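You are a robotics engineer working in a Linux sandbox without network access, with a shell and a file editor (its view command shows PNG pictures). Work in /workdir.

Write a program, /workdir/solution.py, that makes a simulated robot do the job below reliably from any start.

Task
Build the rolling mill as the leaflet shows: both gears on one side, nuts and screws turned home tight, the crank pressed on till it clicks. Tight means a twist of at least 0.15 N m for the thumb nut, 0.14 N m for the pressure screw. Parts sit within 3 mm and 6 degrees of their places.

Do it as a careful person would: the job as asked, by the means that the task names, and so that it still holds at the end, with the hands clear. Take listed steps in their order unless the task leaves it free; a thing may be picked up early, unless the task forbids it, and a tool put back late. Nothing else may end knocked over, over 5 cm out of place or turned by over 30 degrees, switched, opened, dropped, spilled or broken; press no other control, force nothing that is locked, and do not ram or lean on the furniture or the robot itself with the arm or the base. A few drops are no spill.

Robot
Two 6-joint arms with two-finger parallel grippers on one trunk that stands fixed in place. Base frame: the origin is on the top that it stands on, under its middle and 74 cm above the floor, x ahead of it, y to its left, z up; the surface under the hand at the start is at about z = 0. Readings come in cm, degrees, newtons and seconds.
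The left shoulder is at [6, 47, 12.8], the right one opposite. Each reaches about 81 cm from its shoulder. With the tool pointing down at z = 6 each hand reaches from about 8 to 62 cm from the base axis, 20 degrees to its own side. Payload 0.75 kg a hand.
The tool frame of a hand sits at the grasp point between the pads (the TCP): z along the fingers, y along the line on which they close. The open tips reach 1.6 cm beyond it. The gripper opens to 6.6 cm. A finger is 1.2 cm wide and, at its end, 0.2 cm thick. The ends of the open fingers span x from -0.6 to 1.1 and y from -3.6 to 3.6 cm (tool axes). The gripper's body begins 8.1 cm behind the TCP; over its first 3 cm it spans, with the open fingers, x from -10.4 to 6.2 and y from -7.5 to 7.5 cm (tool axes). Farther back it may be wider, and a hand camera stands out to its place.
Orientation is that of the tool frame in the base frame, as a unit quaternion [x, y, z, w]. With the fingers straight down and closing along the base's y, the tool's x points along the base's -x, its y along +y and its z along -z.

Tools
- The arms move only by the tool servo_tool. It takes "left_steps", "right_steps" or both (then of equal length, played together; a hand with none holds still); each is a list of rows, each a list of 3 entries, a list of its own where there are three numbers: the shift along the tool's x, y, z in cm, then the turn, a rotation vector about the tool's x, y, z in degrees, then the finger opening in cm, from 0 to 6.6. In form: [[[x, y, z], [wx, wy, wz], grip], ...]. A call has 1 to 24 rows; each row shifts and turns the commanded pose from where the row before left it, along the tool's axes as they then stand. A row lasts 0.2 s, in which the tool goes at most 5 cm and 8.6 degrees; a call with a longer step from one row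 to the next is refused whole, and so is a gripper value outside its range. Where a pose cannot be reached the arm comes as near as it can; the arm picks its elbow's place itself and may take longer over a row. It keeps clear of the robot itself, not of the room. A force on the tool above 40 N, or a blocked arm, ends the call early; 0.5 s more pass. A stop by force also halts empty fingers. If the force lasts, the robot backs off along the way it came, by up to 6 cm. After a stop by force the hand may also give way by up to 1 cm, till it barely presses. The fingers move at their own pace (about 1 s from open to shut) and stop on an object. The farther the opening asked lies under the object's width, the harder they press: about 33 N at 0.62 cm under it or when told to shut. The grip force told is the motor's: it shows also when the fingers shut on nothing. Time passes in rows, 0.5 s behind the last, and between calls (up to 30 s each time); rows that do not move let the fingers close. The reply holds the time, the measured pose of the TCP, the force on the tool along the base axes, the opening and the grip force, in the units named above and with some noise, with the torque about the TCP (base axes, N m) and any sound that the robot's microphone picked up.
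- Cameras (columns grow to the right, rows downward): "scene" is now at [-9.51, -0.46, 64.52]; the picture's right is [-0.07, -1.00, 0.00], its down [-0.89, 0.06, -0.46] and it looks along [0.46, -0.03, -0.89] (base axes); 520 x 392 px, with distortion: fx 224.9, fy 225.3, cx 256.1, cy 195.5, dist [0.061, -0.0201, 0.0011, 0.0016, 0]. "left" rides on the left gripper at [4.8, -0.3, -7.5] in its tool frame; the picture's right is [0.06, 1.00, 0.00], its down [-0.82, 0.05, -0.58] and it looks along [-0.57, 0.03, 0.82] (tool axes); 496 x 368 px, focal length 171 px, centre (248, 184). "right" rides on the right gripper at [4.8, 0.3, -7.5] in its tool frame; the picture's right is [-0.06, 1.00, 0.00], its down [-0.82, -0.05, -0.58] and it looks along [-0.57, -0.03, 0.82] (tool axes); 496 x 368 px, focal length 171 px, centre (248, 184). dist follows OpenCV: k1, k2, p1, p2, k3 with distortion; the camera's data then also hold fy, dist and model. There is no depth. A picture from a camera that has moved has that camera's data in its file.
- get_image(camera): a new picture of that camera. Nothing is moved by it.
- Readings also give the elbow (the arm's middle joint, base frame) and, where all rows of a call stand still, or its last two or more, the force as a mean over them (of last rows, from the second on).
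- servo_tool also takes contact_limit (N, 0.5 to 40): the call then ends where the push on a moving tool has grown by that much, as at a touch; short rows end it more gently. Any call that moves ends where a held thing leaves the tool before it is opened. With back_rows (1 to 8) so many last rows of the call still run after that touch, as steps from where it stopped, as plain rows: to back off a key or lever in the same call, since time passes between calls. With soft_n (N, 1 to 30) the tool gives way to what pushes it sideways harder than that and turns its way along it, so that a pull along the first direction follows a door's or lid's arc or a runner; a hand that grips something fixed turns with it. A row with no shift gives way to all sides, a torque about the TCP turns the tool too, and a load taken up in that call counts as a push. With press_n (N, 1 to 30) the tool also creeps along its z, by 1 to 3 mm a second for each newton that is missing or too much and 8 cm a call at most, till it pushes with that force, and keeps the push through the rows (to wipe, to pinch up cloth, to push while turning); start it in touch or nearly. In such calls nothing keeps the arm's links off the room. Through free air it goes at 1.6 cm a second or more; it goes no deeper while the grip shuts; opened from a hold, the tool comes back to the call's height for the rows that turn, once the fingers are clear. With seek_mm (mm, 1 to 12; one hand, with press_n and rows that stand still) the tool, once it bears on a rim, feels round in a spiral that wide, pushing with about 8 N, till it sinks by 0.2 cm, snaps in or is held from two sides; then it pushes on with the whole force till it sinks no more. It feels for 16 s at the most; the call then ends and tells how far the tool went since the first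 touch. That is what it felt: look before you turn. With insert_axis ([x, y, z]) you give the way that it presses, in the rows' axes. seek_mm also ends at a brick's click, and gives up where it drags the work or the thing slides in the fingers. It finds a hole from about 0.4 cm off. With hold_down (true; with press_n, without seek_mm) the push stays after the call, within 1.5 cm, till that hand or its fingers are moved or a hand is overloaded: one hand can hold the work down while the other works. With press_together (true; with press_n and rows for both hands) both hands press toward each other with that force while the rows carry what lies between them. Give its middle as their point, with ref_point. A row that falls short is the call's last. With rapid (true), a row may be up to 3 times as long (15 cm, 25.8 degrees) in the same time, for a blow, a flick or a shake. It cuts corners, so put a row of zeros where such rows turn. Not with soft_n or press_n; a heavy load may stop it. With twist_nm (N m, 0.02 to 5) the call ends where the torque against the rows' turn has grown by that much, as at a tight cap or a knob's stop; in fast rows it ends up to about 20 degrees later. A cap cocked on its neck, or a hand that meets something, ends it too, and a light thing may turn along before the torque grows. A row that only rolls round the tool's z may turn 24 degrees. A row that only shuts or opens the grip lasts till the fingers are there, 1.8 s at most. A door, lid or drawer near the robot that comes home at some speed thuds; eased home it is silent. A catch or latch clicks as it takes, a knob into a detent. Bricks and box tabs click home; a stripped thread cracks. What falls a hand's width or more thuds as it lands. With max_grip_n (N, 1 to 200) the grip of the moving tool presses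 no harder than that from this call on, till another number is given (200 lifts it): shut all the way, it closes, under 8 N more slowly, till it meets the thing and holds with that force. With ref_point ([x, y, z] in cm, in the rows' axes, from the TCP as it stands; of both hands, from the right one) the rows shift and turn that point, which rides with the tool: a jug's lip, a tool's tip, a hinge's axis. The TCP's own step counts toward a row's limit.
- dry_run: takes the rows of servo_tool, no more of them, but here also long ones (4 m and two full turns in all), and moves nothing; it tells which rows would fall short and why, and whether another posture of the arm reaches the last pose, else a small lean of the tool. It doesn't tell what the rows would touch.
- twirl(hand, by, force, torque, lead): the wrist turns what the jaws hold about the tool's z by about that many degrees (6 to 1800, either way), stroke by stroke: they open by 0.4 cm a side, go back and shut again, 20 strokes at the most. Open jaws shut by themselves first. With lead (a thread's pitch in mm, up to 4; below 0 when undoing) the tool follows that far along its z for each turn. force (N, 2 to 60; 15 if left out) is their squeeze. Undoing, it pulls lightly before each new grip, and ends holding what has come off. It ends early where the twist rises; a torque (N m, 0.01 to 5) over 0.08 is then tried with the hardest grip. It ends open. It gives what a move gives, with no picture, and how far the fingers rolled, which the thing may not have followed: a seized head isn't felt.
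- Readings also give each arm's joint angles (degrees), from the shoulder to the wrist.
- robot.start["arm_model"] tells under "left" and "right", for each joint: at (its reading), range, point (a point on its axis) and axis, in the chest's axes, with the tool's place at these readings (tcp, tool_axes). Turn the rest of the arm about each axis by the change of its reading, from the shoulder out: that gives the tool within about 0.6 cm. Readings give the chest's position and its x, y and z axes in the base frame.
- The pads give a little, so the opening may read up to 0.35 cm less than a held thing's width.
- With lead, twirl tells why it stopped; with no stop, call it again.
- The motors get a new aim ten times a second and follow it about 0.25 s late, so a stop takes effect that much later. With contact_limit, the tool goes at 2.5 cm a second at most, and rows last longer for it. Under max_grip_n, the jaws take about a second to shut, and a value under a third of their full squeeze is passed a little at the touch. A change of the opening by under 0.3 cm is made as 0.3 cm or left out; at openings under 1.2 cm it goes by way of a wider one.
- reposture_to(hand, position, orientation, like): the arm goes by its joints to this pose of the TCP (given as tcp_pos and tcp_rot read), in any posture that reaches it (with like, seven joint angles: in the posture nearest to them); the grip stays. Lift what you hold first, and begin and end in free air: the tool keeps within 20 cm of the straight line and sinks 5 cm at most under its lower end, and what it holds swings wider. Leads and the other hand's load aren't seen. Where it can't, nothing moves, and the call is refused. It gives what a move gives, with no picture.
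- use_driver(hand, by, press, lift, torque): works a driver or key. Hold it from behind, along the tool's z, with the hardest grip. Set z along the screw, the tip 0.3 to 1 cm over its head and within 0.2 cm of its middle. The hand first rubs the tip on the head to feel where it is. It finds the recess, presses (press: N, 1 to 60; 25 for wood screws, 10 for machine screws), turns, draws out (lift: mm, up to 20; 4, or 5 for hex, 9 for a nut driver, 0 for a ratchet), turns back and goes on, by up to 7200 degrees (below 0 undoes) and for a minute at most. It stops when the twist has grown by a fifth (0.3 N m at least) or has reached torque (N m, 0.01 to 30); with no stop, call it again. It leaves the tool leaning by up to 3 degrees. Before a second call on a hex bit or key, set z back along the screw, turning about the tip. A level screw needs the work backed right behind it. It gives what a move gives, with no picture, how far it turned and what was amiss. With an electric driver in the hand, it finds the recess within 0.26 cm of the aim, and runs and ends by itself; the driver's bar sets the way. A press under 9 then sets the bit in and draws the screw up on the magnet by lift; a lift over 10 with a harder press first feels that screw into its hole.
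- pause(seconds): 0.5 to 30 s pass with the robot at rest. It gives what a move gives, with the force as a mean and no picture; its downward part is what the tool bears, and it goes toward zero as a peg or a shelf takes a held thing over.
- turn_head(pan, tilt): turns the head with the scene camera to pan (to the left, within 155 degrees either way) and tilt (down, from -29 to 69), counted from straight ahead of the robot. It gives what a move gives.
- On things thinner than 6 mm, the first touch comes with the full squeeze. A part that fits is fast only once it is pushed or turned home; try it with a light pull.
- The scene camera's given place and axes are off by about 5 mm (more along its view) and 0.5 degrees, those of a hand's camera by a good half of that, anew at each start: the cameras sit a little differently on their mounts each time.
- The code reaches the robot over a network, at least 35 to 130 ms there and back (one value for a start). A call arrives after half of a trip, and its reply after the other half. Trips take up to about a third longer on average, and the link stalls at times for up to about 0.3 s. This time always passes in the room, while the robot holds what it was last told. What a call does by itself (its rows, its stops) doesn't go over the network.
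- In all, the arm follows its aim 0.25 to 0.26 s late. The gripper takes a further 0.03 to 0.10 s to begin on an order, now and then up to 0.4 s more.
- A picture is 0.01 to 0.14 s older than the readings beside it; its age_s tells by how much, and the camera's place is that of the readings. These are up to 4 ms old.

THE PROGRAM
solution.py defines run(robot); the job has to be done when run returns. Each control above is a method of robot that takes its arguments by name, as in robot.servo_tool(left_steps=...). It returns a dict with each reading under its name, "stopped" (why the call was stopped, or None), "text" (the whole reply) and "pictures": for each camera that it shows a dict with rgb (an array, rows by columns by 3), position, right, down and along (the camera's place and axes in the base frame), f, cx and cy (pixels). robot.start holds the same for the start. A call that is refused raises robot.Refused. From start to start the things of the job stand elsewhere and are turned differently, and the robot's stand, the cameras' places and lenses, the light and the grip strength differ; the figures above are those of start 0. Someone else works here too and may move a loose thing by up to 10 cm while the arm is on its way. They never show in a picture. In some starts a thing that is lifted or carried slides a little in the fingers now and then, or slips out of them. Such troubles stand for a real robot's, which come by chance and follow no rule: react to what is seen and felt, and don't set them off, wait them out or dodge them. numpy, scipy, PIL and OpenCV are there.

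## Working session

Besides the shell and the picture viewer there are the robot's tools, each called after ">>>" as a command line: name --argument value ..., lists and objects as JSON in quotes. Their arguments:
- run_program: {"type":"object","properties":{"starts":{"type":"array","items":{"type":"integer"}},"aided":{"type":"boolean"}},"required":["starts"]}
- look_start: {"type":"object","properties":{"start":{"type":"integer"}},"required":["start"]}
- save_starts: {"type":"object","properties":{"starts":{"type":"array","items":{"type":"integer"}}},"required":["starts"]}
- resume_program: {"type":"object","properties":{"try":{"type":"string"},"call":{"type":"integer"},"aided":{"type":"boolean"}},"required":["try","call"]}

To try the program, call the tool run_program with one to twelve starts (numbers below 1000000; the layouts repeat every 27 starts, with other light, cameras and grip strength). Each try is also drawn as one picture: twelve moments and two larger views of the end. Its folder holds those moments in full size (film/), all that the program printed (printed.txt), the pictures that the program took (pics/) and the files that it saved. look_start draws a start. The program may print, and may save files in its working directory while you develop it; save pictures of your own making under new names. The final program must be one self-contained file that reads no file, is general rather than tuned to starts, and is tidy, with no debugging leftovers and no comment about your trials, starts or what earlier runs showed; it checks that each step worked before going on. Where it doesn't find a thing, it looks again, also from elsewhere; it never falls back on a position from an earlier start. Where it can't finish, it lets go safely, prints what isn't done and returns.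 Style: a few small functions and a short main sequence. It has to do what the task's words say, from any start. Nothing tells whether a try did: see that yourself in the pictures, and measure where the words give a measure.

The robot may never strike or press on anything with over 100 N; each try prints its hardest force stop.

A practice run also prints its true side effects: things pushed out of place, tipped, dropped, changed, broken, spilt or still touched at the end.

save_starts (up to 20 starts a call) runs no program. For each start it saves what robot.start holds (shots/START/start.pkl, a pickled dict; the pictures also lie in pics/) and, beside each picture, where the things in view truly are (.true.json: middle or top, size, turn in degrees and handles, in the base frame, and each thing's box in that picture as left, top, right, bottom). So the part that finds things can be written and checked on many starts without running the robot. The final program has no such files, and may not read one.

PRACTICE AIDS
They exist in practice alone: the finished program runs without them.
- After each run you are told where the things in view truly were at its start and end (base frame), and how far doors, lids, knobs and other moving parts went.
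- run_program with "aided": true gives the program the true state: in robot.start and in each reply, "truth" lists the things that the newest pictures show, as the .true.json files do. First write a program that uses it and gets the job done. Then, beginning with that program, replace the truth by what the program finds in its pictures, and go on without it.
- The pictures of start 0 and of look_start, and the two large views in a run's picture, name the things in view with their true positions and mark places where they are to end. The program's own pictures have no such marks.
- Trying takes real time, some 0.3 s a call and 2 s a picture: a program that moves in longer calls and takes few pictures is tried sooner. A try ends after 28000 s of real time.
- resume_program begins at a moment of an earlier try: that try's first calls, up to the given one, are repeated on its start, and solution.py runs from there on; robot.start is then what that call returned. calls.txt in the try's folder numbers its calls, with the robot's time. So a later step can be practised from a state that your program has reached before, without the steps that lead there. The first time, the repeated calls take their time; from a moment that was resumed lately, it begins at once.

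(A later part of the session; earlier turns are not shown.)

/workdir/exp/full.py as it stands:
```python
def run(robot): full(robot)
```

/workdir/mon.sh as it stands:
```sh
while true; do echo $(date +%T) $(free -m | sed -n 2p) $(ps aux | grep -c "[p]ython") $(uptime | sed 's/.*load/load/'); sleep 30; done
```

>>> run_program --starts '[0,1,3,4]' --aided true

```text
start 0: the program ran to its end; ended at 3403 s after 1808 calls; force stops 1, the hardest at 40 N; side effects: mill crank is still touched; picture: runs/033_start0/film.png
truly, at the start (base frame, cm): bronze bearing middle [3.0, -18.0, 2.5], turned 123.0 degrees; bronze bearing middle [5.0, -23.0, 2.5], turned -90.0 degrees; bronze bearing middle [3.8, -28.0, 2.5], turned 127.0 degrees; bronze bearing middle [11.8, -16.2, 2.5], turned -90.0 degrees; pressure block middle [11.8, -23.0, 1.9], turned -90.0 degrees; pressure block middle [11.8, -29.8, 1.9], turned -90.0 degrees; drive roller middle [6.4, 23.2, 2.9], turned -76.0 degrees; top roller middle [12.9, 24.2, 2.9], turned -77.0 degrees; mill bridge middle [23.6, 32.9, 1.7], turned -148.0 degrees; thumb nut middle [19.2, -11.2, 0.7], turned 139.0 degrees; pressure screw middle [24.2, -12.4, 2.3], turned 168.0 degrees; thumb nut middle [17.9, -21.0, 1.5], turned 90.0 degrees; pressure screw middle [23.9, -17.8, 2.3], turned 145.0 degrees; mill crank middle [21.5, -29.2, 2.0], turned 0.0 degrees; rolling mill leaflet middle [46.7, 14.4, 13.3], turned -76.0 degrees; fittings board middle [14.5, -23.0, 1.5], turned -90.0 degrees
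truly, at the end (base frame, cm): bronze bearing middle [17.5, 6.4, 12.2], turned 90.0 degrees; bronze bearing middle [17.5, 6.4, 8.7], turned -90.0 degrees; pressure block middle [17.5, 6.4, 14.0], turned 90.0 degrees; drive roller middle [17.5, 1.9, 8.6], turned -168.0 degrees; top roller middle [17.5, 2.8, 12.0], turned -178.0 degrees; mill bridge middle [17.4, 1.9, 16.5], turned 90.0 degrees; thumb nut middle [14.9, 6.4, 17.7], turned -151.0 degrees; pressure screw middle [17.4, -2.5, 18.1], turned -93.0 degrees; pressure screw middle [17.4, 6.3, 18.1], turned -90.0 degrees; mill crank middle [13.0, -10.1, 12.8], turned 172.0 degrees; mill frame middle [17.5, 2.0, 8.9], turned -90.0 degrees; fittings board middle [14.5, -23.0, 1.5], turned -90.0 degrees; roller board middle [14.9, 23.5, 1.6], turned -90.0 degrees; rolling mill leaflet middle [46.7, 14.4, 13.3], turned -76.0 degrees
Hitch: the crank is not in its place
Hitch: the crank is not where it was
Hitch: the crank is not where it was
Hitch: the crank is not where it was
Hitch: the crank is not where it was
Hitch: the crank is not where it was
Hitch: the crank is not where it was
Hitch: the frame is not where it was
Traceback (most recent call last):
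  File "solution.py", line 1560, in full
    for k in range(len(b.done) if first is None else first,upto): persist(b,assemble,k)
                                                                  ~~~~~~~^^^^^^^^^^^^^^
  File "solution.py", line 1417, in persist
    raise Trouble('too many hitches')
<run_path>.Trouble: too many hitches
RESULT [1808 t3403 cpu839] be be dr be be to bl bl br nu nu sc sc (h) (h) (h) (h) (h) (h) (h) 324 MB

start 1: the program ran to its end; ended at 2513 s after 1326 calls; force stops 0; side effects: none; picture: runs/033_start1/film.png
truly, at the start (base frame, cm): bronze bearing middle [11.3, -17.2, 2.5], turned 66.0 degrees; bronze bearing middle [4.2, -23.7, 2.5], turned -89.0 degrees; bronze bearing middle [2.6, -33.0, 2.5], turned -32.0 degrees; bronze bearing middle [16.0, -11.2, 1.7], turned 96.0 degrees; pressure block middle [11.0, -23.6, 1.9], turned -89.0 degrees; pressure block middle [11.1, -30.4, 1.9], turned -89.0 degrees; drive roller middle [5.9, 21.8, 2.9], turned -62.0 degrees; top roller middle [12.5, 22.0, 2.9], turned -67.0 degrees; mill bridge middle [21.3, 20.4, 1.7], turned -96.0 degrees; thumb nut middle [17.0, -16.0, 1.5], turned 91.0 degrees; pressure screw middle [31.1, -28.7, 1.0], turned 15.0 degrees; thumb nut middle [15.8, -23.0, 1.5], turned 45.0 degrees; pressure screw middle [25.5, -16.0, 2.3], turned 79.0 degrees; mill crank middle [20.8, -29.7, 2.0], turned 1.0 degrees; fittings board middle [13.7, -23.6, 1.5], turned -89.0 degrees; rolling mill leaflet middle [48.0, 4.0, 13.3], turned -70.0 degrees
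truly, at the end (base frame, cm): bronze bearing middle [17.5, -2.4, 8.7], turned -90.0 degrees; bronze bearing middle [17.5, -2.4, 12.2], turned -90.0 degrees; pressure block middle [17.5, 6.4, 14.0], turned 90.0 degrees; pressure block middle [17.5, -2.4, 14.0], turned -90.0 degrees; drive roller middle [17.5, 1.6, 8.6], turned 180.0 degrees; top roller middle [17.5, 2.8, 12.0], turned -137.0 degrees; mill bridge middle [17.5, 2.0, 16.5], turned 90.0 degrees; thumb nut middle [20.1, -2.4, 17.7], turned 63.0 degrees; pressure screw middle [17.5, -2.4, 18.1], turned -117.0 degrees; thumb nut middle [14.9, 6.4, 17.7], turned 104.0 degrees; pressure screw middle [17.5, 6.4, 18.1], turned -74.0 degrees; mill crank middle [17.5, -8.0, 5.6], turned 178.0 degrees; roller board middle [14.4, 21.1, 1.6], turned -96.0 degrees; fittings board middle [13.7, -23.6, 1.5], turned -89.0 degrees; mill frame middle [17.5, 2.0, 8.9], turned -90.0 degrees; rolling mill leaflet middle [48.0, 4.0, 13.3], turned -70.0 degrees
Hitch: the block is not where it was
Hitch: the nut is not between the fingers
Hitch: the nut has slipped
Hitch: the frame is not where it was
RESULT [1326 t2513 cpu411] be be dr be be to (h) bl bl br (h) nu (h) nu sc (h) sc cr 331 MB

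start 3: the program ran to its end; ended at 684 s after 350 calls; force stops 18, the hardest at 53 N; side effects: none; picture: runs/033_start3/film.png
truly, at the start (base frame, cm): bronze bearing middle [0.2, -16.1, 2.3], turned -136.0 degrees; bronze bearing middle [5.2, -25.6, 2.5], turned -87.0 degrees; bronze bearing middle [5.5, -32.4, 2.5], turned -87.0 degrees; bronze bearing middle [10.3, -17.8, 2.5], turned 15.0 degrees; pressure block middle [11.3, -23.4, 1.9], turned -35.0 degrees; pressure block middle [12.3, -34.3, 1.9], turned -102.0 degrees; drive roller middle [2.7, 20.5, 2.9], turned 39.0 degrees; top roller middle [8.6, 23.2, 2.9], turned 24.0 degrees; mill bridge middle [20.1, 19.0, 1.7], turned 111.0 degrees; thumb nut middle [19.5, -15.1, 1.5], turned -172.0 degrees; pressure screw middle [32.0, -27.4, 1.5], turned -94.0 degrees; thumb nut middle [10.0, -29.0, 1.5], turned 50.0 degrees; pressure screw middle [24.1, -23.9, 3.8], turned 93.0 degrees; mill crank middle [22.0, -31.1, 2.0], turned 3.0 degrees; fittings board middle [14.7, -25.2, 1.5], turned -87.0 degrees; roller board middle [10.7, 23.1, 1.6], turned -73.0 degrees
truly, at the end (base frame, cm): bronze bearing middle [-1.2, -10.2, 1.7], turned -168.0 degrees; bronze bearing middle [17.5, 6.5, 8.7], turned 90.0 degrees; bronze bearing middle [5.2, -32.9, 2.5], turned -87.0 degrees; bronze bearing middle [17.5, -2.3, 8.7], turned -90.0 degrees; pressure block middle [11.0, -23.9, 1.9], turned -35.0 degrees; pressure block middle [12.0, -34.8, 1.9], turned -102.0 degrees; drive roller middle [17.5, 1.9, 8.6], turned 0.0 degrees; top roller middle [8.6, 23.2, 2.9], turned 174.0 degrees; mill bridge middle [20.1, 19.0, 1.7], turned 111.0 degrees; thumb nut middle [19.1, -15.6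, 1.5], turned -172.0 degrees; pressure screw middle [32.0, -27.4, 1.5], turned -94.0 degrees; pressure screw middle [23.9, -24.5, 3.8], turned 93.0 degrees; mill crank middle [21.7, -31.6, 2.0], turned 2.0 degrees; fittings board middle [14.4, -25.7, 1.5], turned -87.0 degrees; mill frame middle [17.5, 2.0, 8.9], turned -90.0 degrees; roller board middle [10.7, 23.1, 1.6], turned -73.0 degrees
Hitch: the bearing is not where it was
Hitch: the fingers miss the bearing
Hitch: the fingers miss the bearing
Hitch: something stops the right arm
Hitch: something stops the right arm
Hitch: something stops the right arm
Hitch: something stops the right arm
Hitch: something stops the right arm
Hitch: something stops the right arm
Traceback (most recent call last):
  File "solution.py", line 1560, in full
    for k in range(len(b.done) if first is None else first,upto): persist(b,assemble,k)
                                                                  ~~~~~~~^^^^^^^^^^^^^^
  File "solution.py", line 1417, in persist
    raise Trouble('too many hitches')
<run_path>.Trouble: too many hitches
RESULT [350 t684 cpu195] be (h) be dr (h) (h) (h) (h) (h) (h) (h) 324 MB

start 4: the program ran to its end; ended at 2004 s after 1098 calls; force stops 0; side effects: none; picture: runs/033_start4/film.png
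truly, at the start (base frame, cm): bronze bearing middle [4.2, -14.5, 2.5], turned -13.0 degrees; bronze bearing middle [6.3, -24.7, 2.5], turned -161.0 degrees; bronze bearing middle [2.5, -31.6, 2.5], turned 32.0 degrees; bronze bearing middle [11.8, -17.8, 2.5], turned -93.0 degrees; pressure block middle [11.5, -24.6, 1.9], turned -93.0 degrees; pressure block middle [12.5, -34.1, 1.9], turned -135.0 degrees; drive roller middle [1.3, 24.9, 2.9], turned -50.0 degrees; top roller middle [7.7, 26.5, 2.9], turned -55.0 degrees; mill bridge middle [16.7, 26.7, 1.7], turned -84.0 degrees; thumb nut middle [26.6, -11.6, 0.7], turned -8.0 degrees; pressure screw middle [24.0, -17.9, 3.8], turned 87.0 degrees; thumb nut middle [17.6, -22.9, 1.5], turned 87.0 degrees; pressure screw middle [23.7, -24.3, 3.8], turned 87.0 degrees; mill crank middle [20.9, -31.3, 2.0], turned -3.0 degrees; rolling mill leaflet middle [44.6, -3.0, 13.3], turned -107.0 degrees; mill frame middle [17.5, 2.0, 8.9], turned -90.0 degrees
truly, at the end (base frame, cm): bronze bearing middle [17.5, -2.4, 8.7], turned -90.0 degrees; bronze bearing middle [17.5, -2.4, 12.2], turned 90.0 degrees; pressure block middle [17.5, -2.4, 14.0], turned -90.0 degrees; pressure block middle [17.5, 6.5, 14.0], turned -90.0 degrees; drive roller middle [17.5, 1.6, 8.6], turned 179.0 degrees; top roller middle [17.5, 2.7, 12.0], turned -48.0 degrees; mill bridge middle [17.5, 2.0, 16.5], turned -90.0 degrees; thumb nut middle [14.9, 6.4, 17.7], turned 43.0 degrees; pressure screw middle [17.5, -2.4, 18.1], turned 133.0 degrees; thumb nut middle [20.1, -2.4, 17.7], turned 75.0 degrees; pressure screw middle [17.5, 6.4, 18.1], turned 150.0 degrees; mill crank middle [17.7, -8.0, 5.6], turned 0.0 degrees; fittings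 board middle [14.1, -24.7, 1.5], turned -93.0 degrees; roller board middle [9.8, 26.0, 1.6], turned -84.0 degrees; rolling mill leaflet middle [44.6, -3.0, 13.3], turned -107.0 degrees; mill frame middle [17.5, 2.0, 8.9], turned -90.0 degrees
Hitch: the nut has slipped
RESULT [1098 t2004 cpu341] be be dr be be to bl bl br nu (h) nu sc sc cr 315 MB
```

```bash
cd /workdir; sed -n '1~6p' v/mon.txt | head -30; ls runs/033_start0 | head -5; grep -n "Hitch\|TROUBLE\|!" runs/033_start0/log.txt | cut -c1-160 | head -40; awk '/checkpoint 13/,/Hitch/' runs/033_start0/log.txt | cut -c1-200 | head -50
```

```text
21:03:07 Mem: 3984 281 3751 13 151 3703 1 load average: 0.01, 0.09, 0.14
21:06:07 Mem: 3984 800 3065 13 343 3184 17 load average: 2.35, 1.13, 0.53
21:09:08 Mem: 3984 1024 2834 13 351 2960 17 load average: 4.64, 2.85, 1.31
21:12:08 Mem: 3984 1039 2782 13 389 2945 17 load average: 0.75, 1.81, 1.17
21:15:08 Mem: 3984 887 2885 13 440 3097 13 load average: 1.25, 1.50, 1.16
21:18:09 Mem: 3984 883 2892 13 437 3101 13 load average: 0.88, 1.23, 1.11
21:21:09 Mem: 3984 889 2896 13 427 3095 13 load average: 1.45, 1.26, 1.13
21:24:09 Mem: 3984 892 2899 13 422 3092 13 load average: 0.78, 1.14, 1.12
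21:27:09 Mem: 3984 760 2990 13 464 3223 10 load average: 0.74, 0.94, 1.04
21:30:09 Mem: 3984 756 2988 13 470 3227 9 load average: 0.62, 0.82, 0.97
21:33:09 Mem: 3984 522 3228 13 466 3462 5 load average: 0.34, 0.58, 0.85
21:36:09 Mem: 3984 527 3258 13 430 3457 5 load average: 0.27, 0.46, 0.76
21:39:09 Mem: 3984 511 3307 13 397 3473 5 load average: 0.50, 0.48, 0.71
21:42:10 Mem: 3984 525 3314 13 376 3459 5 load average: 0.40, 0.42, 0.65
c1038.pkl
c1191.pkl
c1231.pkl
c124.pkl
c1338.pkl
155:   ! [658 t1233 cpu229] servo_tool stopped in row 16 (right hand): the torque grew by the amount asked; the commanded pose is now the measured one stopped i
192:   ! [810 t1551 cpu483] servo_tool stopped in row 16 (left hand): the torque grew by the amount asked; the commanded pose is now the measured one stopped in
245:   ! [1020 t1905 cpu522] servo_tool stopped in row 11 (right hand): the torque grew by the amount asked; the commanded pose is now the measured one stopped 
283:   ! [1177 t2202 cpu573] servo_tool stopped in row 10 (left hand): the torque grew by the amount asked; the commanded pose is now the measured one stopped i
300:   TROUBLE in assemble [1231 t2288 cpu583] the crank is not in its place
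301:Hitch: the crank is not in its place
309:   TROUBLE in examine [1338 t2486 cpu622] the crank is not where it was
310:   TROUBLE in assemble [1338 t2486 cpu622] the crank is not where it was
311:Hitch: the crank is not where it was
318:   TROUBLE in examine [1415 t2633 cpu655] the crank is not where it was
319:   TROUBLE in assemble [1415 t2633 cpu655] the crank is not where it was
320:Hitch: the crank is not where it was
326:   TROUBLE in examine [1460 t2735 cpu690] the crank is not where it was
327:   TROUBLE in assemble [1460 t2735 cpu690] the crank is not where it was
328:Hitch: the crank is not where it was
335:   TROUBLE in examine [1538 t2884 cpu722] the crank is not where it was
336:   TROUBLE in assemble [1538 t2884 cpu722] the crank is not where it was
337:Hitch: the crank is not where it was
343:   TROUBLE in examine [1580 t2979 cpu755] the crank is not where it was
344:   TROUBLE in assemble [1580 t2979 cpu755] the crank is not where it was
345:Hitch: the crank is not where it was
351:   TROUBLE in examine [1627 t3081 cpu789] the crank is not where it was
352:   TROUBLE in assemble [1627 t3081 cpu789] the crank is not where it was
353:Hitch: the crank is not where it was
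367:   ! [1805 t3401 cpu838] servo_tool stopped in row 5 (right hand): the force on the tool passed its limit at 40 N (the readings are from after the stop); th
369:   TROUBLE in sight [1808 t3403 cpu839] the frame is not where it was
370:   TROUBLE in assemble [1808 t3403 cpu839] the frame is not where it was
371:Hitch: the frame is not where it was
== checkpoint 13 [1191 t2220 cpu574]
  examined [1199 t2241 cpu577] right crank [ 21.56 -29.32   1.85] up [ 0.  1. -0.] 0.67 3
  pick [1199 t2241 cpu578] right crank lean 10>10 cost 2.2 to [17.49 -4.5   8.65]
   load [1209 t2259 cpu579] moved [ 0.11  0.17 -0.05  0.14 -0.31 -0.82] est [ 21.44 -29.61   5.8 ] tilt 90.0 TRUE [21.5, -29.5, 5.9] 90 -1.0
   picked [1209 t2259 cpu579] 2.3 vs plan [ 0.11  0.1   0.02 -0.06 -0.31 -0.82]
   load [1213 t2264 cpu579] moved [ 0.    0.01  0.02 -0.06  0.03  0.23] est [ 20.4  -10.65   8.57] tilt 89.8 TRUE [20.5, -10.5, 8.6] 89 0.0
   sight [1213 t2264 cpu580] top [-0.13  0.09 -0.02 -0.01  0.02  0.18]
   aimed [1217 t2272 cpu580] [-0.03  0.14 -0.01]
   let go [1220 t2274 cpu580] [ 0.14 -6.39  8.62 89.88 -0.13 -0.12] [-2.1, -5.4, -1.4]
   seat [1231 t2288 cpu583] crank 3 h0.82 m0.27 e0.10 c0.49 ([18.5, -8.1, 4.8], 165.0, 104)
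   JUDGE 1.34
   TROUBLE in assemble [1231 t2288 cpu583] the crank is not in its place
Hitch: the crank is not in its place
```

```bash
cd /workdir; cut -c1-250 runs/033_start3/log.txt | grep -v "TROUBLE in assemble" | head -90
```

```text
overview [1 t0 cpu18] frame [17.54  1.92 -0.38] 0.72 fittings board [ 14.58 -25.1    2.28] 0.64 roller board [10.7  22.95 16.47] 0.56 leaflet [48.7   3.56  9.34] 0.37
overview [4 t21 cpu37] frame [17.54  1.92 -0.38] 0.72 fittings board [ 14.58 -25.1    2.28] 0.64 roller board [10.7  22.95 16.47] 0.56 leaflet [48.7   3.56  9.34] 0.37
calibrated [17 t59 cpu40] left 6 [-1.   0.6  0.   1.6 -0.9  0.7] [0.12 0.14 0.14]
calibrated [32 t85 cpu43] right 6 [ 0.  -0.   0.3 -0.7 -1.   0.6] [-0.63  0.07  0.1 ]
survey [73 t152 cpu111] cra[ 21.7 -31.3   1.9]0.49 bri[20.2 18.9  1.7]0.68 top[ 8.7 23.2  2.9]0.45 dri[ 2.7 20.6  2.8]0.47 bea[  0.2 -16.1   2.1]0.57 bea[  5.1 -25.8   2.6]0.50 bea[ 10.2 -17.8   2.4]0.48 bea[  5.4 -32.5   2.6]0.47 nut[  9.9 -29.2   1
== checkpoint 0 [73 t152 cpu111]
  examined [81 t201 cpu113] right bearing [ 10.25 -17.89   2.57] up [-0. -0.  1.] 0.52 3
  pick [81 t201 cpu114] right bearing lean 0>0 cost 0.2 to [17.51 -2.48  7.5 ]
   load [90 t213 cpu114] moved [ 0.05  0.08  0.05  0.    0.   -0.  ] est [ 10.27 -17.81   6.47] tilt 0.2 TRUE [10.4, -17.8, 6.5] 0 13.0
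   picked [90 t213 cpu114] 2.64 vs plan [ 0.07  0.08  0.06  0.   -0.1  -0.  ]
   load [94 t220 cpu115] moved [-0.01 -0.    0.    0.    0.   -0.  ] est [17.57 -2.54 18.03] tilt 0.7 TRUE [17.6, -2.4, 18.1] 0 -91.0
   sight [94 t220 cpu115] top [-0.03 -0.1   0.    0.02 -0.16 -0.46]
   aimed [97 t226 cpu115] [0.02 0.02 0.12]
   let go [103 t233 cpu115] [-0.08 -4.41  7.5   0.   -0.02  0.54] [0.0, 1.9, 0.9]
   seat [114 t248 cpu117] bearing 3 h-0.03 m0.65 e0.27 c0.48 ([17.5, -2.4, 8.7], -90.0, 0)
   JUDGE 0.00
   TRUE [17.5, -2.4, 8.7] off 0.00 frame ([17.5, 2.0, 8.9], -90.0, 0)
== checkpoint 1 [114 t248 cpu117]
   TROUBLE in examine [120 t264 cpu123] the bearing is not where it was
Hitch: the bearing is not where it was
== checkpoint trouble [120 t264 cpu123]
overview [123 t272 cpu134] frame [17.54  1.92 -0.38] 0.72 fittings board [ 14.58 -25.1    2.28] 0.64 roller board [10.7  22.95 16.47] 0.56 leaflet [48.7   3.56  9.34] 0.37
   seat [129 t291 cpu137] bearing 3 h7.65 m0.27 e0.07 c0.02 ([17.5, -2.4, 8.7], -90.0, 0)
   JUDGE 8.80
  examined [136 t311 cpu141] right bearing [  5.13 -25.68   2.56] up [-0. -0.  1.] 0.55 3
  pick [136 t311 cpu143] right bearing lean 10>10 cost 0.7 to [33.   1.5  0. ]
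   load [146 t329 cpu144] moved [-0.07 -0.03  0.05  0.    0.    0.  ] est [  5.07 -25.87   6.71] tilt 0.3 TRUE [5.1, -25.7, 6.7] 1 -87.0
   picked [146 t329 cpu144] 2.64 vs plan [-0.05 -0.03  0.12  0.   -0.12  0.  ]
   load [150 t337 cpu145] moved [0.   0.   0.01 0.   0.   0.  ] est [33.18  1.42  4.46] tilt 0.2 TRUE [33.2, 1.5, 4.5] 0 -36.0
   let go [152 t340 cpu145] [15.55 -0.43 -0.01  0.21 -0.48 52.86] [0.1, 1.5, 3.8]
  examined [163 t363 cpu147] left bearing [33.11  1.41  1.53] up [-0. -0.  1.] 0.59 3
  pick [163 t363 cpu147] left bearing lean 0>0 cost 0.3 to [17.57  6.32  7.5 ]
   load [173 t380 cpu147] moved [-0.01 -0.03  0.03 -0.    0.    0.  ] est [32.86  1.54  4.34] tilt 1.2 TRUE [33.0, 1.7, 4.6] 1 -35.0
   picked [173 t380 cpu147] 2.64 vs plan [-0.03 -0.03 -0.22 -0.    0.37  0.  ]
   load [179 t392 cpu148] moved [-0.    0.    0.02 -0.    0.    0.  ] est [17.65  6.3  18.18] tilt 0.3 TRUE [17.6, 6.3, 18.3] 0 91.0
   sight [179 t392 cpu148] top [-0.   -0.04 -0.03 -0.04 -0.03 -0.44]
   aimed [184 t401 cpu148] [-0.    0.01  0.1 ]
   let go [190 t408 cpu148] [-0.07  4.43  7.44  0.19  0.02 -0.28] [-1.1, 0.6, 0.7]
   seat [201 t424 cpu150] bearing 3 h-0.01 m0.73 e0.32 c0.49 ([17.5, 6.4, 8.7], 90.0, 0)
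   JUDGE 0.00
   TRUE [17.5, 6.4, 8.7] off 0.00 frame ([17.5, 2.0, 8.9], -90.0, 0)
== checkpoint 2 [201 t424 cpu150]
  examined [208 t436 cpu152] left drive roller [ 2.7  20.44  2.84] up [ 0. -0.  1.] 0.52 3
  pick [208 t436 cpu152] left drive roller lean 0>0 cost 0.6 to [17.54  1.92  8.9 ]
   load [217 t448 cpu152] moved [ 0.02  0.04 -0.14 -0.    0.    0.  ] est [ 2.57 20.8   6.75] tilt 179.4 TRUE [2.6, 20.8, 6.8] 90 95.0
   picked [217 t448 cpu152] 3.33 vs plan [ 0.02  0.07 -0.22 -0.11  0.    0.  ]
   load [222 t457 cpu153] moved [-0.03  0.09  0.18  3.16 -0.    0.  ] est [17.61  1.63 13.15] tilt 176.6 TRUE [17.6, 1.6, 13.3] 88 -94.0
   sight [222 t457 cpu153] top [-0.   -0.   -0.03  0.08  0.1  -0.63]
   aimed [231 t474 cpu153] [ 0.05 -0.02 -0.01]
   let go [235 t478 cpu153] [  -0.01   -0.05    9.14   -0.2  -179.95    0.45] [-0.5, -0.9, -4.2]
   seat [246 t492 cpu155] drive roller 3 h-0.15 m0.62 e0.28 c0.45 ([17.5, 1.6, 8.6], -1.0, 90)
   JUDGE 0.19
   TRUE [17.5, 1.6, 8.6] off 0.19 frame ([17.5, 2.0, 8.9], -90.0, 0)
== checkpoint 3 [246 t492 cpu155]
   ! [248 t500 cpu155] servo_tool stopped in row 19 (right hand): the arm was blocked (arm near the robot's body); the commanded pose is now the measured one stops so far: 1 | stopped in row 19 (right hand): the arm was blocked (arm near the robot's 
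   ! [249 t501 cpu155] servo_tool None right hand out of reach, approached as far as the arm can: row 2 (row 2: the arm would meet the robot's body; short by 0.4 cm and 1.0 degrees) | stops so far: 1
   ! [253 t507 cpu155] servo_tool None right hand out of reach, approached as far as the arm can: row 3 (row 3: the arm would meet the robot's body; short by 0.8 cm and 0.0 degrees) | stops so far: 1
  examined [258 t513 cpu156] right bearing [  5.44 -32.48   2.44] up [0. 0. 1.] 0.52 3
  pick [258 t513 cpu156] right bearing lean 0>0 cost 0.5 to [17.51 -2.48 10.5 ]
   ! [264 t525 cpu156] servo_tool None right hand out of reach, approached as far as the arm can: row 2 (row 2: the arm would meet the robot's body; short by 0.6 cm and 0.0 degrees) | stops so far: 1
   ! [265 t526 cpu156] servo_tool None right hand out of reach, approached as far as the arm can: row 1 (row 1: the arm would meet the robot's body; short by 0.6 cm and 0.0 degrees) | stops so far: 1
   ! [266 t527 cpu156] servo_tool None right hand out of reach, approached as far as the arm can: row 1 (row 1: the arm would meet the robot's body; short by 0.8 cm and 2.0 degrees) | stops so far: 1
   let go [267 t528 cpu156] [-11.93 -34.83   0.55   0.01  -0.02   2.63] [0.2, 2.9, 0.6]
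   TROUBLE in pick [270 t532 cpu157] the fingers miss the bearing
Hitch: the fingers miss the bearing
== checkpoint trouble [270 t532 cpu157]
overview [272 t535 cpu168] frame [17.54  1.92 -0.38] 0.72 fittings board [ 14.58 -25.1    2.28] 0.64 roller board [10.7  22.95 16.47] 0.56 leaflet [48.7   3.56  9.34] 0.37
   seat [278 t555 cpu171] bearing 3 h-0.09 m0.26 e0.07 c0.03 ([17.5, -2.4, 8.7], -90.0, 0)
   JUDGE 3.40
survey [304 t595 cpu176] cra[ 21.7 -31.3   1.9]0.49 bri[20.2 18.9  1.7]0.68 top[ 8.7 23.2  2.9]0.45 nut[  9.9 -29.2   1.6]0.63 nut[ 19.4 -15.3   1.6]0.60 blo[ 11.1 -23.5   1.8]0.45 blo[ 12.  -34.4   1.9]0.41 scr[ 24.3 -24.2   3.6]0.48 scr[ 31.4 -27.7
   ! [305 t604 cpu176] servo_tool None right hand out of reach, approached as far as the arm can: row 15 (row 15: the arm would meet the robot's body; short by 0.6 cm and 5.0 degrees) | stops so far: 1
   ! [309 t610 cpu177] servo_tool None right hand out of reach, approached as far as the arm can: row 3 (row 3: the arm would meet the robot's body; short by 0.5 cm and 0.0 degrees) | stops so far: 1
  examined [314 t616 cpu178] right bearing [  5.45 -32.47   2.43] up [0. 0. 1.] 0.55 3
  pick [314 t616 cpu178] right bearing lean 0>0 cost 0.5 to [17.51 -2.48 10.5 ]
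   ! [318 t628 cpu179] servo_tool None right hand out of reach, approached as far as the arm can: row 2 (row 2: the arm would meet the robot's body; short by 0.4 cm and 0.0 degrees) | stops so far: 1
   ! [320 t629 cpu179] servo_tool None right hand out of reach, approached as far as the arm can: row 1 (row 1: the arm would meet the robot's body; short by 0.5 cm and 0.0 degrees) | stops so far: 1
   ! [321 t630 cpu179] servo_tool None right hand out of reach, approached as far as the arm can: row 2 (row 2: the arm would meet the robot's body; short by 0.4 cm and 0.0 degrees) | stops so far: 1
   ! [322 t632 cpu179] servo_tool None right hand out of reach, approached as far as the arm can: row 7 (row 7: the arm would meet the robot's body; short by 0.4 cm and 0.0 degrees) | stops so far: 1
   let go [323 t633 cpu179] [-11.47 -39.27   1.12  -4.94  -0.03   2.68] [0.7, 2.0, 0.9]
   TROUBLE in pick [326 t637 cpu179] the fingers miss the bearing
Hitch: the fingers miss the bearing
== checkpoint trouble [326 t637 cpu179]
overview [328 t641 cpu192] frame [17.54  1.92 -0.38] 0.72 fittings board [ 14.58 -25.1    2.28] 0.64 roller board [10.7  22.95 16.47] 0.56 leaflet [48.7   3.56  9.34] 0.37
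   ! [333 t662 cpu193] servo_tool stopped in row 11 (right hand): the force on the tool passed its limit at 40 N (the readings are from after the stop); the commanded pose is now the measured one stops so far: 2, the hardest at 40 N | stopped in row 
   ! [334 t663 cpu193] servo_tool stopped in row 3 (right hand): the force on the tool passed its limit at 48 N (the readings are from after the stop); the commanded pose is now the measured one stops so far: 3, the hardest at 48 N | stopped in row 3
   ! [335 t664 cpu193] servo_tool stopped in row 3 (right hand): the force on the tool passed its limit at 41 N (the readings are from after the stop); the commanded pose is now the measured one stops so far: 4, the hardest at 48 N | stopped in row 3
Hitch: something stops the right arm
== checkpoint trouble [335 t664 cpu193]
   ! [336 t666 cpu193] servo_tool stopped in row 3 (right hand): the force on the tool passed its limit at 48 N (the readings are from after the stop); the commanded pose is now the measured one stops so far: 5, the hardest at 48 N | stopped in row 3
   ! [337 t667 cpu193] servo_tool stopped in row 3 (right hand): the force on the tool passed its limit at 47 N (the readings are from after the stop); the commanded pose is now the measured one stops so far: 6, the hardest at 48 N | stopped in row 3
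```

```bash
cd /workdir; f() { cut -c1-220 runs/$1/log.txt | grep -v "TROUBLE in assemble" | grep -B$2 -A$3 "Hitch"; }; f 033_start1 7 7 | grep -v "^overview\|checkpoint"; echo; f 033_start4 8 8| grep -v "^overview\|checkpoint"
```

```text
   aimed [387 t736 cpu158] [-0.01 -0.01  0.09]
   let go [391 t740 cpu158] [   0.03   -0.03   12.47   -0.01 -179.98    0.38] [0.1, -0.1, -4.1]
   seat [402 t755 cpu160] top roller 3 h-0.08 m0.62 e0.27 c0.39 ([17.5, 2.8, 12.0], -81.0, 90)
   JUDGE 0.13
   TRUE [17.5, 2.8, 12.0] off 0.13 frame ([17.5, 2.0, 8.9], -90.0, 0)
   TROUBLE in examine [410 t777 cpu162] the block is not where it was
Hitch: the block is not where it was
   seat [419 t806 cpu177] block 3 h0.22 m0.42 e0.16 c0.16 ([8.2, -16.9, 1.9], -86.0, 0)
   JUDGE 20.99
  examined [426 t826 cpu179] right block [ 11.   -30.39   1.9 ] up [-0.  0.  1.] 0.58 3
  pick [426 t826 cpu179] right block lean 0>0 cost 0.6 to [17.49 -2.33 13.  ]
   load [436 t843 cpu180] moved [ 0.1  -0.07 -0.   -0.   -0.    0.  ] est [ 10.96 -30.14   5.32] tilt 0.5 TRUE [11.0, -30.2, 5.4] 0 -89.0
--
   seat [666 t1257 cpu227] nut 1 h0.25 m0.87 e0.61 c0.73 ([20.1, -2.4, 17.9], -141.0, 0)
   aimed [671 t1270 cpu228] [-0.04 -0.01  0.01]
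   seat [672 t1271 cpu228] nut 1 h0.25 m0.83 e0.65 c0.73 ([20.1, -2.4, 17.8], -110.0, 0)
   seat [677 t1283 cpu229] nut 1 h0.14 m0.93 e0.68 c0.74 ([20.1, -2.4, 17.8], -80.0, 0)
   ! [678 t1287 cpu229] servo_tool stopped in row 17 (right hand): the torque grew by the amount asked; the commanded pose is now the measured one stopped in row 17 (right hand): the torque grew by the amount asked; the 
   aimed [693 t1314 cpu230] [-0.07 -0.1  -0.8 ]
   TROUBLE in snug [694 t1315 cpu230] the nut is not between the fingers
Hitch: the nut is not between the fingers
   let go [694 t1315 cpu230] None [3.2, 10.0, 0.1]
   seat [705 t1343 cpu244] nut 3 h-0.04 m0.85 e0.43 c0.75 ([20.1, -2.4, 17.7], 65.0, 0)
   JUDGE 0.00
   aimed [710 t1352 cpu245] [-0.03  0.06 -0.09]
   seat [711 t1354 cpu245] nut 1 h0.05 m0.86 e0.62 c0.72 ([20.1, -2.4, 17.7], 65.0, 0)
--
   load [787 t1476 cpu258] moved [ 0.05 -0.    0.03 -0.    0.    0.  ] est [14.91  6.27 19.21] tilt 0.2 TRUE [14.9, 6.3, 19.1] 0 121.0
   sight [787 t1476 cpu259] top [ 0.05  0.07 -0.01 -0.09 -0.12 -0.13]
   aimed [795 t1492 cpu259] [-0.01 -0.04  0.05]
   load [800 t1496 cpu259] moved [-0.07  0.01 -0.05  0.   -0.    0.  ] est [14.86  6.23 18.53] tilt 0.9 TRUE [14.9, 6.4, 18.3] 0 122.0
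   sight [800 t1496 cpu260] top [ 0.03  0.06 -0.01 -0.1  -0.1  -0.1 ]
   ! [801 t1499 cpu260] servo_tool stopped in row 5 (right hand): the held thing left the tool; the commanded pose is now the measured one stopped in row 5 (right hand): the held thing left the tool; the commanded pose i
   aimed [812 t1516 cpu260] [0.34 0.01 0.72]
Hitch: the nut has slipped
   seat [824 t1544 cpu273] nut 3 h0.56 m0.73 e0.21 c0.72 ([14.9, 6.4, 18.3], 106.0, 0)
   JUDGE 0.60
   aimed [832 t1558 cpu273] [ 0.03 -0.03  0.04]
   seat [833 t1560 cpu274] nut 1 h0.47 m0.84 e0.62 c0.79 ([14.9, 6.4, 18.3], 106.0, 0)
   seat [838 t1572 cpu274] nut 1 h0.39 m0.77 e0.55 c0.77 ([14.9, 6.4, 18.2], 136.0, 0)
--
   sight [1036 t1963 cpu324] top [ 0.07  0.13 -0.   -0.   -0.07 -0.46]
   aimed [1045 t1982 cpu324] [-0.05 -0.03  0.01]
   load [1050 t1986 cpu324] moved [ 0.5   0.13 -0.08  1.19 -9.65  0.01] est [17.68  6.31 21.07] tilt 10.3 TRUE [17.4, 5.7, 21.3] 14 -95.0
   sight [1050 t1986 cpu324] top [ 0.08  0.1  -0.   -0.   -0.   -0.24]
   aimed [1057 t2001 cpu324] [-0.02 -0.   -0.1 ]
   load [1062 t2005 cpu325] moved [-0.02  0.01  0.    0.1   0.03  0.13] est [17.45  6.51 21.14] tilt 0.4 TRUE [17.2, 5.8, 21.3] 4 -95.0
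   TROUBLE in sight [1062 t2005 cpu325] the frame is not where it was
Hitch: the frame is not where it was
  set aside [1062 t2005 cpu325] right
   let go [1066 t2016 cpu326] [  14.87   -2.61    0.02   -2.8    -1.42 -103.32] [0.8, 0.8, 3.6]
   seat [1079 t2046 cpu341] screw 3 h0.46 m0.28 e0.08 c-0.04 ([17.5, -2.4, 18.1], -117.0, 0)
   JUDGE 8.80
   ! [1081 t2055 cpu342] servo_tool None right hand out of reach, approached as far as the arm can: row 14 (row 14: the arm is stretched; short by 1.1 cm and 1.0 degrees)

   aimed [705 t1344 cpu284] [-0.01  0.01  0.07]
   load [710 t1348 cpu285] moved [ 0.07 -0.   -0.01  0.    0.    0.  ] est [14.91  6.55 18.37] tilt 1.2 TRUE [14.9, 6.4, 18.3] 0 62.0
   sight [710 t1348 cpu285] top [0.01 0.25 0.01 0.05 0.06 0.03]
   aimed [722 t1371 cpu285] [-0.07  0.09  0.26]
   load [727 t1375 cpu286] moved [ 0.35 -0.   -0.55 -0.   -1.13  0.  ] est [14.88  6.59 18.39] tilt 0.4 TRUE [14.9, 6.4, 18.3] 0 60.0
   sight [727 t1375 cpu286] top [-0.    0.3   0.01  0.06  0.07  0.07]
   ! [728 t1377 cpu286] servo_tool stopped in row 5 (right hand): the held thing left the tool; the commanded pose is now the measured one stopped in row 5 (right hand): the held thing left the tool; the commanded pose i
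   aimed [739 t1395 cpu286] [0.19 0.01 0.44]
Hitch: the nut has slipped
   seat [751 t1422 cpu300] nut 3 h0.54 m0.76 e0.23 c0.71 ([14.9, 6.4, 18.3], 45.0, 0)
   JUDGE 0.60
   aimed [758 t1435 cpu301] [ 0.04 -0.01 -0.15]
   seat [759 t1436 cpu301] nut 1 h0.51 m0.86 e0.66 c0.83 ([14.9, 6.4, 18.3], 45.0, 0)
   aimed [765 t1450 cpu301] [-0.    0.05  0.09]
   seat [766 t1451 cpu302] nut 1 h0.49 m0.85 e0.61 c0.84 ([14.9, 6.4, 18.2], 72.0, 0)
```

```bash
cd /workdir; for s in 0 1 4; do grep -h "snug" runs/033_start$s/log.txt | awk '{printf "%s/%s ",$5,$6}'; echo; done; grep -h -A1 "seat" runs/033_start[014]/log.txt | grep -v "^--" | awk '/seat/{if($6==3){l=$5" "$7" "$8" "$9" "$10; if($6!=3)l=""} else if($7==3){l=$5" "$8" "$9" "$10" "$11} else l=""} /JUDGE/{print l,$2}' | sort | column -c 200; grep "press \|snap" runs/033_start1/log.txt | cut -c1-150 | head -40
```

```text
0.34/32.7 0.42/32.7 0.431/33.1 0.33/32.7 
t1315/cpu230] 0.32/33.4 0.391/33.2 0.471/33.2 0.511/33.2 
0.33/32.0 0.36/32.1 0.43/31.4 0.38/32.0 
     press [1290 t2471 cpu411] left [0.12 8.21 8.75] [-0.9, 3.5, -0.4]
     press [1291 t2472 cpu411] left [0.09 7.99 8.72] [-0.8, 3.2, 1.0]
     press [1292 t2473 cpu411] left [0.04 7.88 8.77] [-0.6, 2.8, 0.6]
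     press [1293 t2474 cpu411] left [0.   7.84 8.58] [-1.1, 4.9, 0.5]
     press [1294 t2475 cpu411] left [0.07 7.83 8.42] [-2.1, 8.9, -1.1]
     press [1295 t2476 cpu411] left [-0.04  7.7   8.5 ] [-3.5, 9.3, -0.6]
     press [1296 t2477 cpu411] right [ 0.41 -9.42  8.71] [-0.4, -2.3, 0.3]
     press [1297 t2478 cpu411] right [ 0.03 -9.26  8.57] [-1.2, -5.1, -0.2]
     press [1298 t2478 cpu411] right [ 0.06 -9.21  8.63] [-2.1, -6.1, -0.7]
     press [1299 t2479 cpu411] right [-0.11 -9.03  8.68] [-1.4, -5.8, 0.4]
     press [1300 t2480 cpu411] right [-0.08 -9.02  8.49] [-2.4, -7.6, -0.1]
     press [1301 t2481 cpu411] right [-0.04 -9.01  8.39] [-1.7, -10.1, 0.0]
     press [1302 t2482 cpu411] right [-0.07 -9.01  8.37] [-2.7, -13.0, -0.1]
     press [1303 t2483 cpu411] right [ 0.02 -9.    8.4 ] [-2.1, -14.0, -2.1]
     press [1304 t2483 cpu411] right [ 0.05 -8.91  8.54] [-3.0, -16.6, -0.8]
     press [1305 t2484 cpu411] right [ 0.12 -8.9   8.41] [-2.4, -18.3, -0.7]
     press [1306 t2485 cpu411] right [ 0.15 -8.87  8.46] [-2.4, -17.9, -1.4]
     press [1307 t2486 cpu411] right [ 0.2  -8.84  8.47] [-2.0, -20.3, 0.1]
     press [1308 t2487 cpu411] right [ 0.27 -8.77  8.59] [-2.3, -22.3, -0.8]
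     press [1309 t2488 cpu411] left [0.41 7.85 8.46] [-0.8, 14.2, 0.9]
     press [1310 t2489 cpu411] left [0.27 7.85 8.37] [-0.9, 12.5, -0.4]
     press [1311 t2489 cpu411] left [0.04 7.88 8.32] [-0.8, 14.8, -1.3]
     press [1312 t2490 cpu411] left [-0.03  7.89  8.36] [-1.6, 18.3, 0.0]
     press [1313 t2491 cpu411] left [0.02 7.88 8.39] [-2.9, 19.6, -2.3]
     press [1314 t2492 cpu411] left [0.05 7.89 8.39] [-1.8, 23.0, -1.3]
     press [1315 t2493 cpu411] left [0.11 7.84 8.45] [-2.3, 23.4, -1.9]
     press [1316 t2494 cpu411] left [0.11 7.89 8.32] [-2.1, 27.0, -1.3]
     press [1317 t2494 cpu411] left [0.22 7.85 8.39] [-2.4, 29.4, -1.8]
   ! [1318 t2495 cpu411] servo_tool None heard: snap
     press [1318 t2495 cpu411] left [0.28 7.8  8.5 ] [-2.3, 28.0, -0.3]
     press [1319 t2496 cpu411] right [ 0.41 -8.9   8.7 ] [0.9, -7.5, -0.3]
     press [1320 t2498 cpu411] left [-0.    7.57  8.84] [2.5, 5.4, -0.9]
     press [1321 t2498 cpu411] right [ 0.07 -9.45  9.02] [1.9, 5.1, -0.4]
     press [1322 t2500 cpu411] left [0.09 8.24 8.95] [2.4, -4.2, -0.3]
     press [1323 t2501 cpu411] right [  0.59 -11.99   9.02] [2.5, 5.0, -1.7]
     press [1324 t2503 cpu411] left [-0.04 10.55  9.04] [1.8, -5.2, -1.2]bash: column: command not found
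```

```bash
cd /workdir; ls; wc -l src/*.py exp/h.py exp/full.py; cat build.sh; pkill -f mon.sh; free -m
```

```text
build.sh
data.py
exp
explib.py
geo.py
kin.py
lib.py
mon.sh
mont.py
old
parts.py
pics
putmlp.py
runs
shots
solution.py
src
start0
sub.py
t1.py
t10.py
t11.py
t12.py
t13.py
t14.py
t15.py
t16.py
t17.py
t18.py
t19.py
t2.py
t20.py
t21.py
t22.py
t23.py
t24.py
t25.py
t26.py
t27.py
t28.py
t29.py
t3.py
t30.py
t31.py
t32.py
t33.py
t34.py
t35.py
t36.py
t37.py
t4.py
t5.py
t6.py
t7.py
t8.py
t9.py
v
vw.py
  139 src/a_geom.py
   84 src/b_models.py
  217 src/c_vision.py
  207 src/d_arm.py
   55 src/dev.py
  115 src/e_find.py
  176 src/f_plan.py
  150 src/g_bench.py
  171 src/h_skills.py
  110 src/i_fasten.py
   48 src/y_main.py
   16 src/z_run.py
  106 exp/h.py
    1 exp/full.py
 1595 total
#!/bin/bash
# build.sh exp.py : development build; without argument: the final program
cd /workdir
if [ -z "$1" ]; then cat src/[a-z]_*.py > solution.py; else cat src/[a-y]_*.py src/dev.py "$@" > solution.py; fi
cat src/[a-y]_*.py src/dev.py > lib.py
python3 -c "import ast;ast.parse(open('solution.py').read())"
               total        used        free      shared  buff/cache   available
Mem:            3984         302        3646          13         267        3682
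Swap:              0           0           0
```

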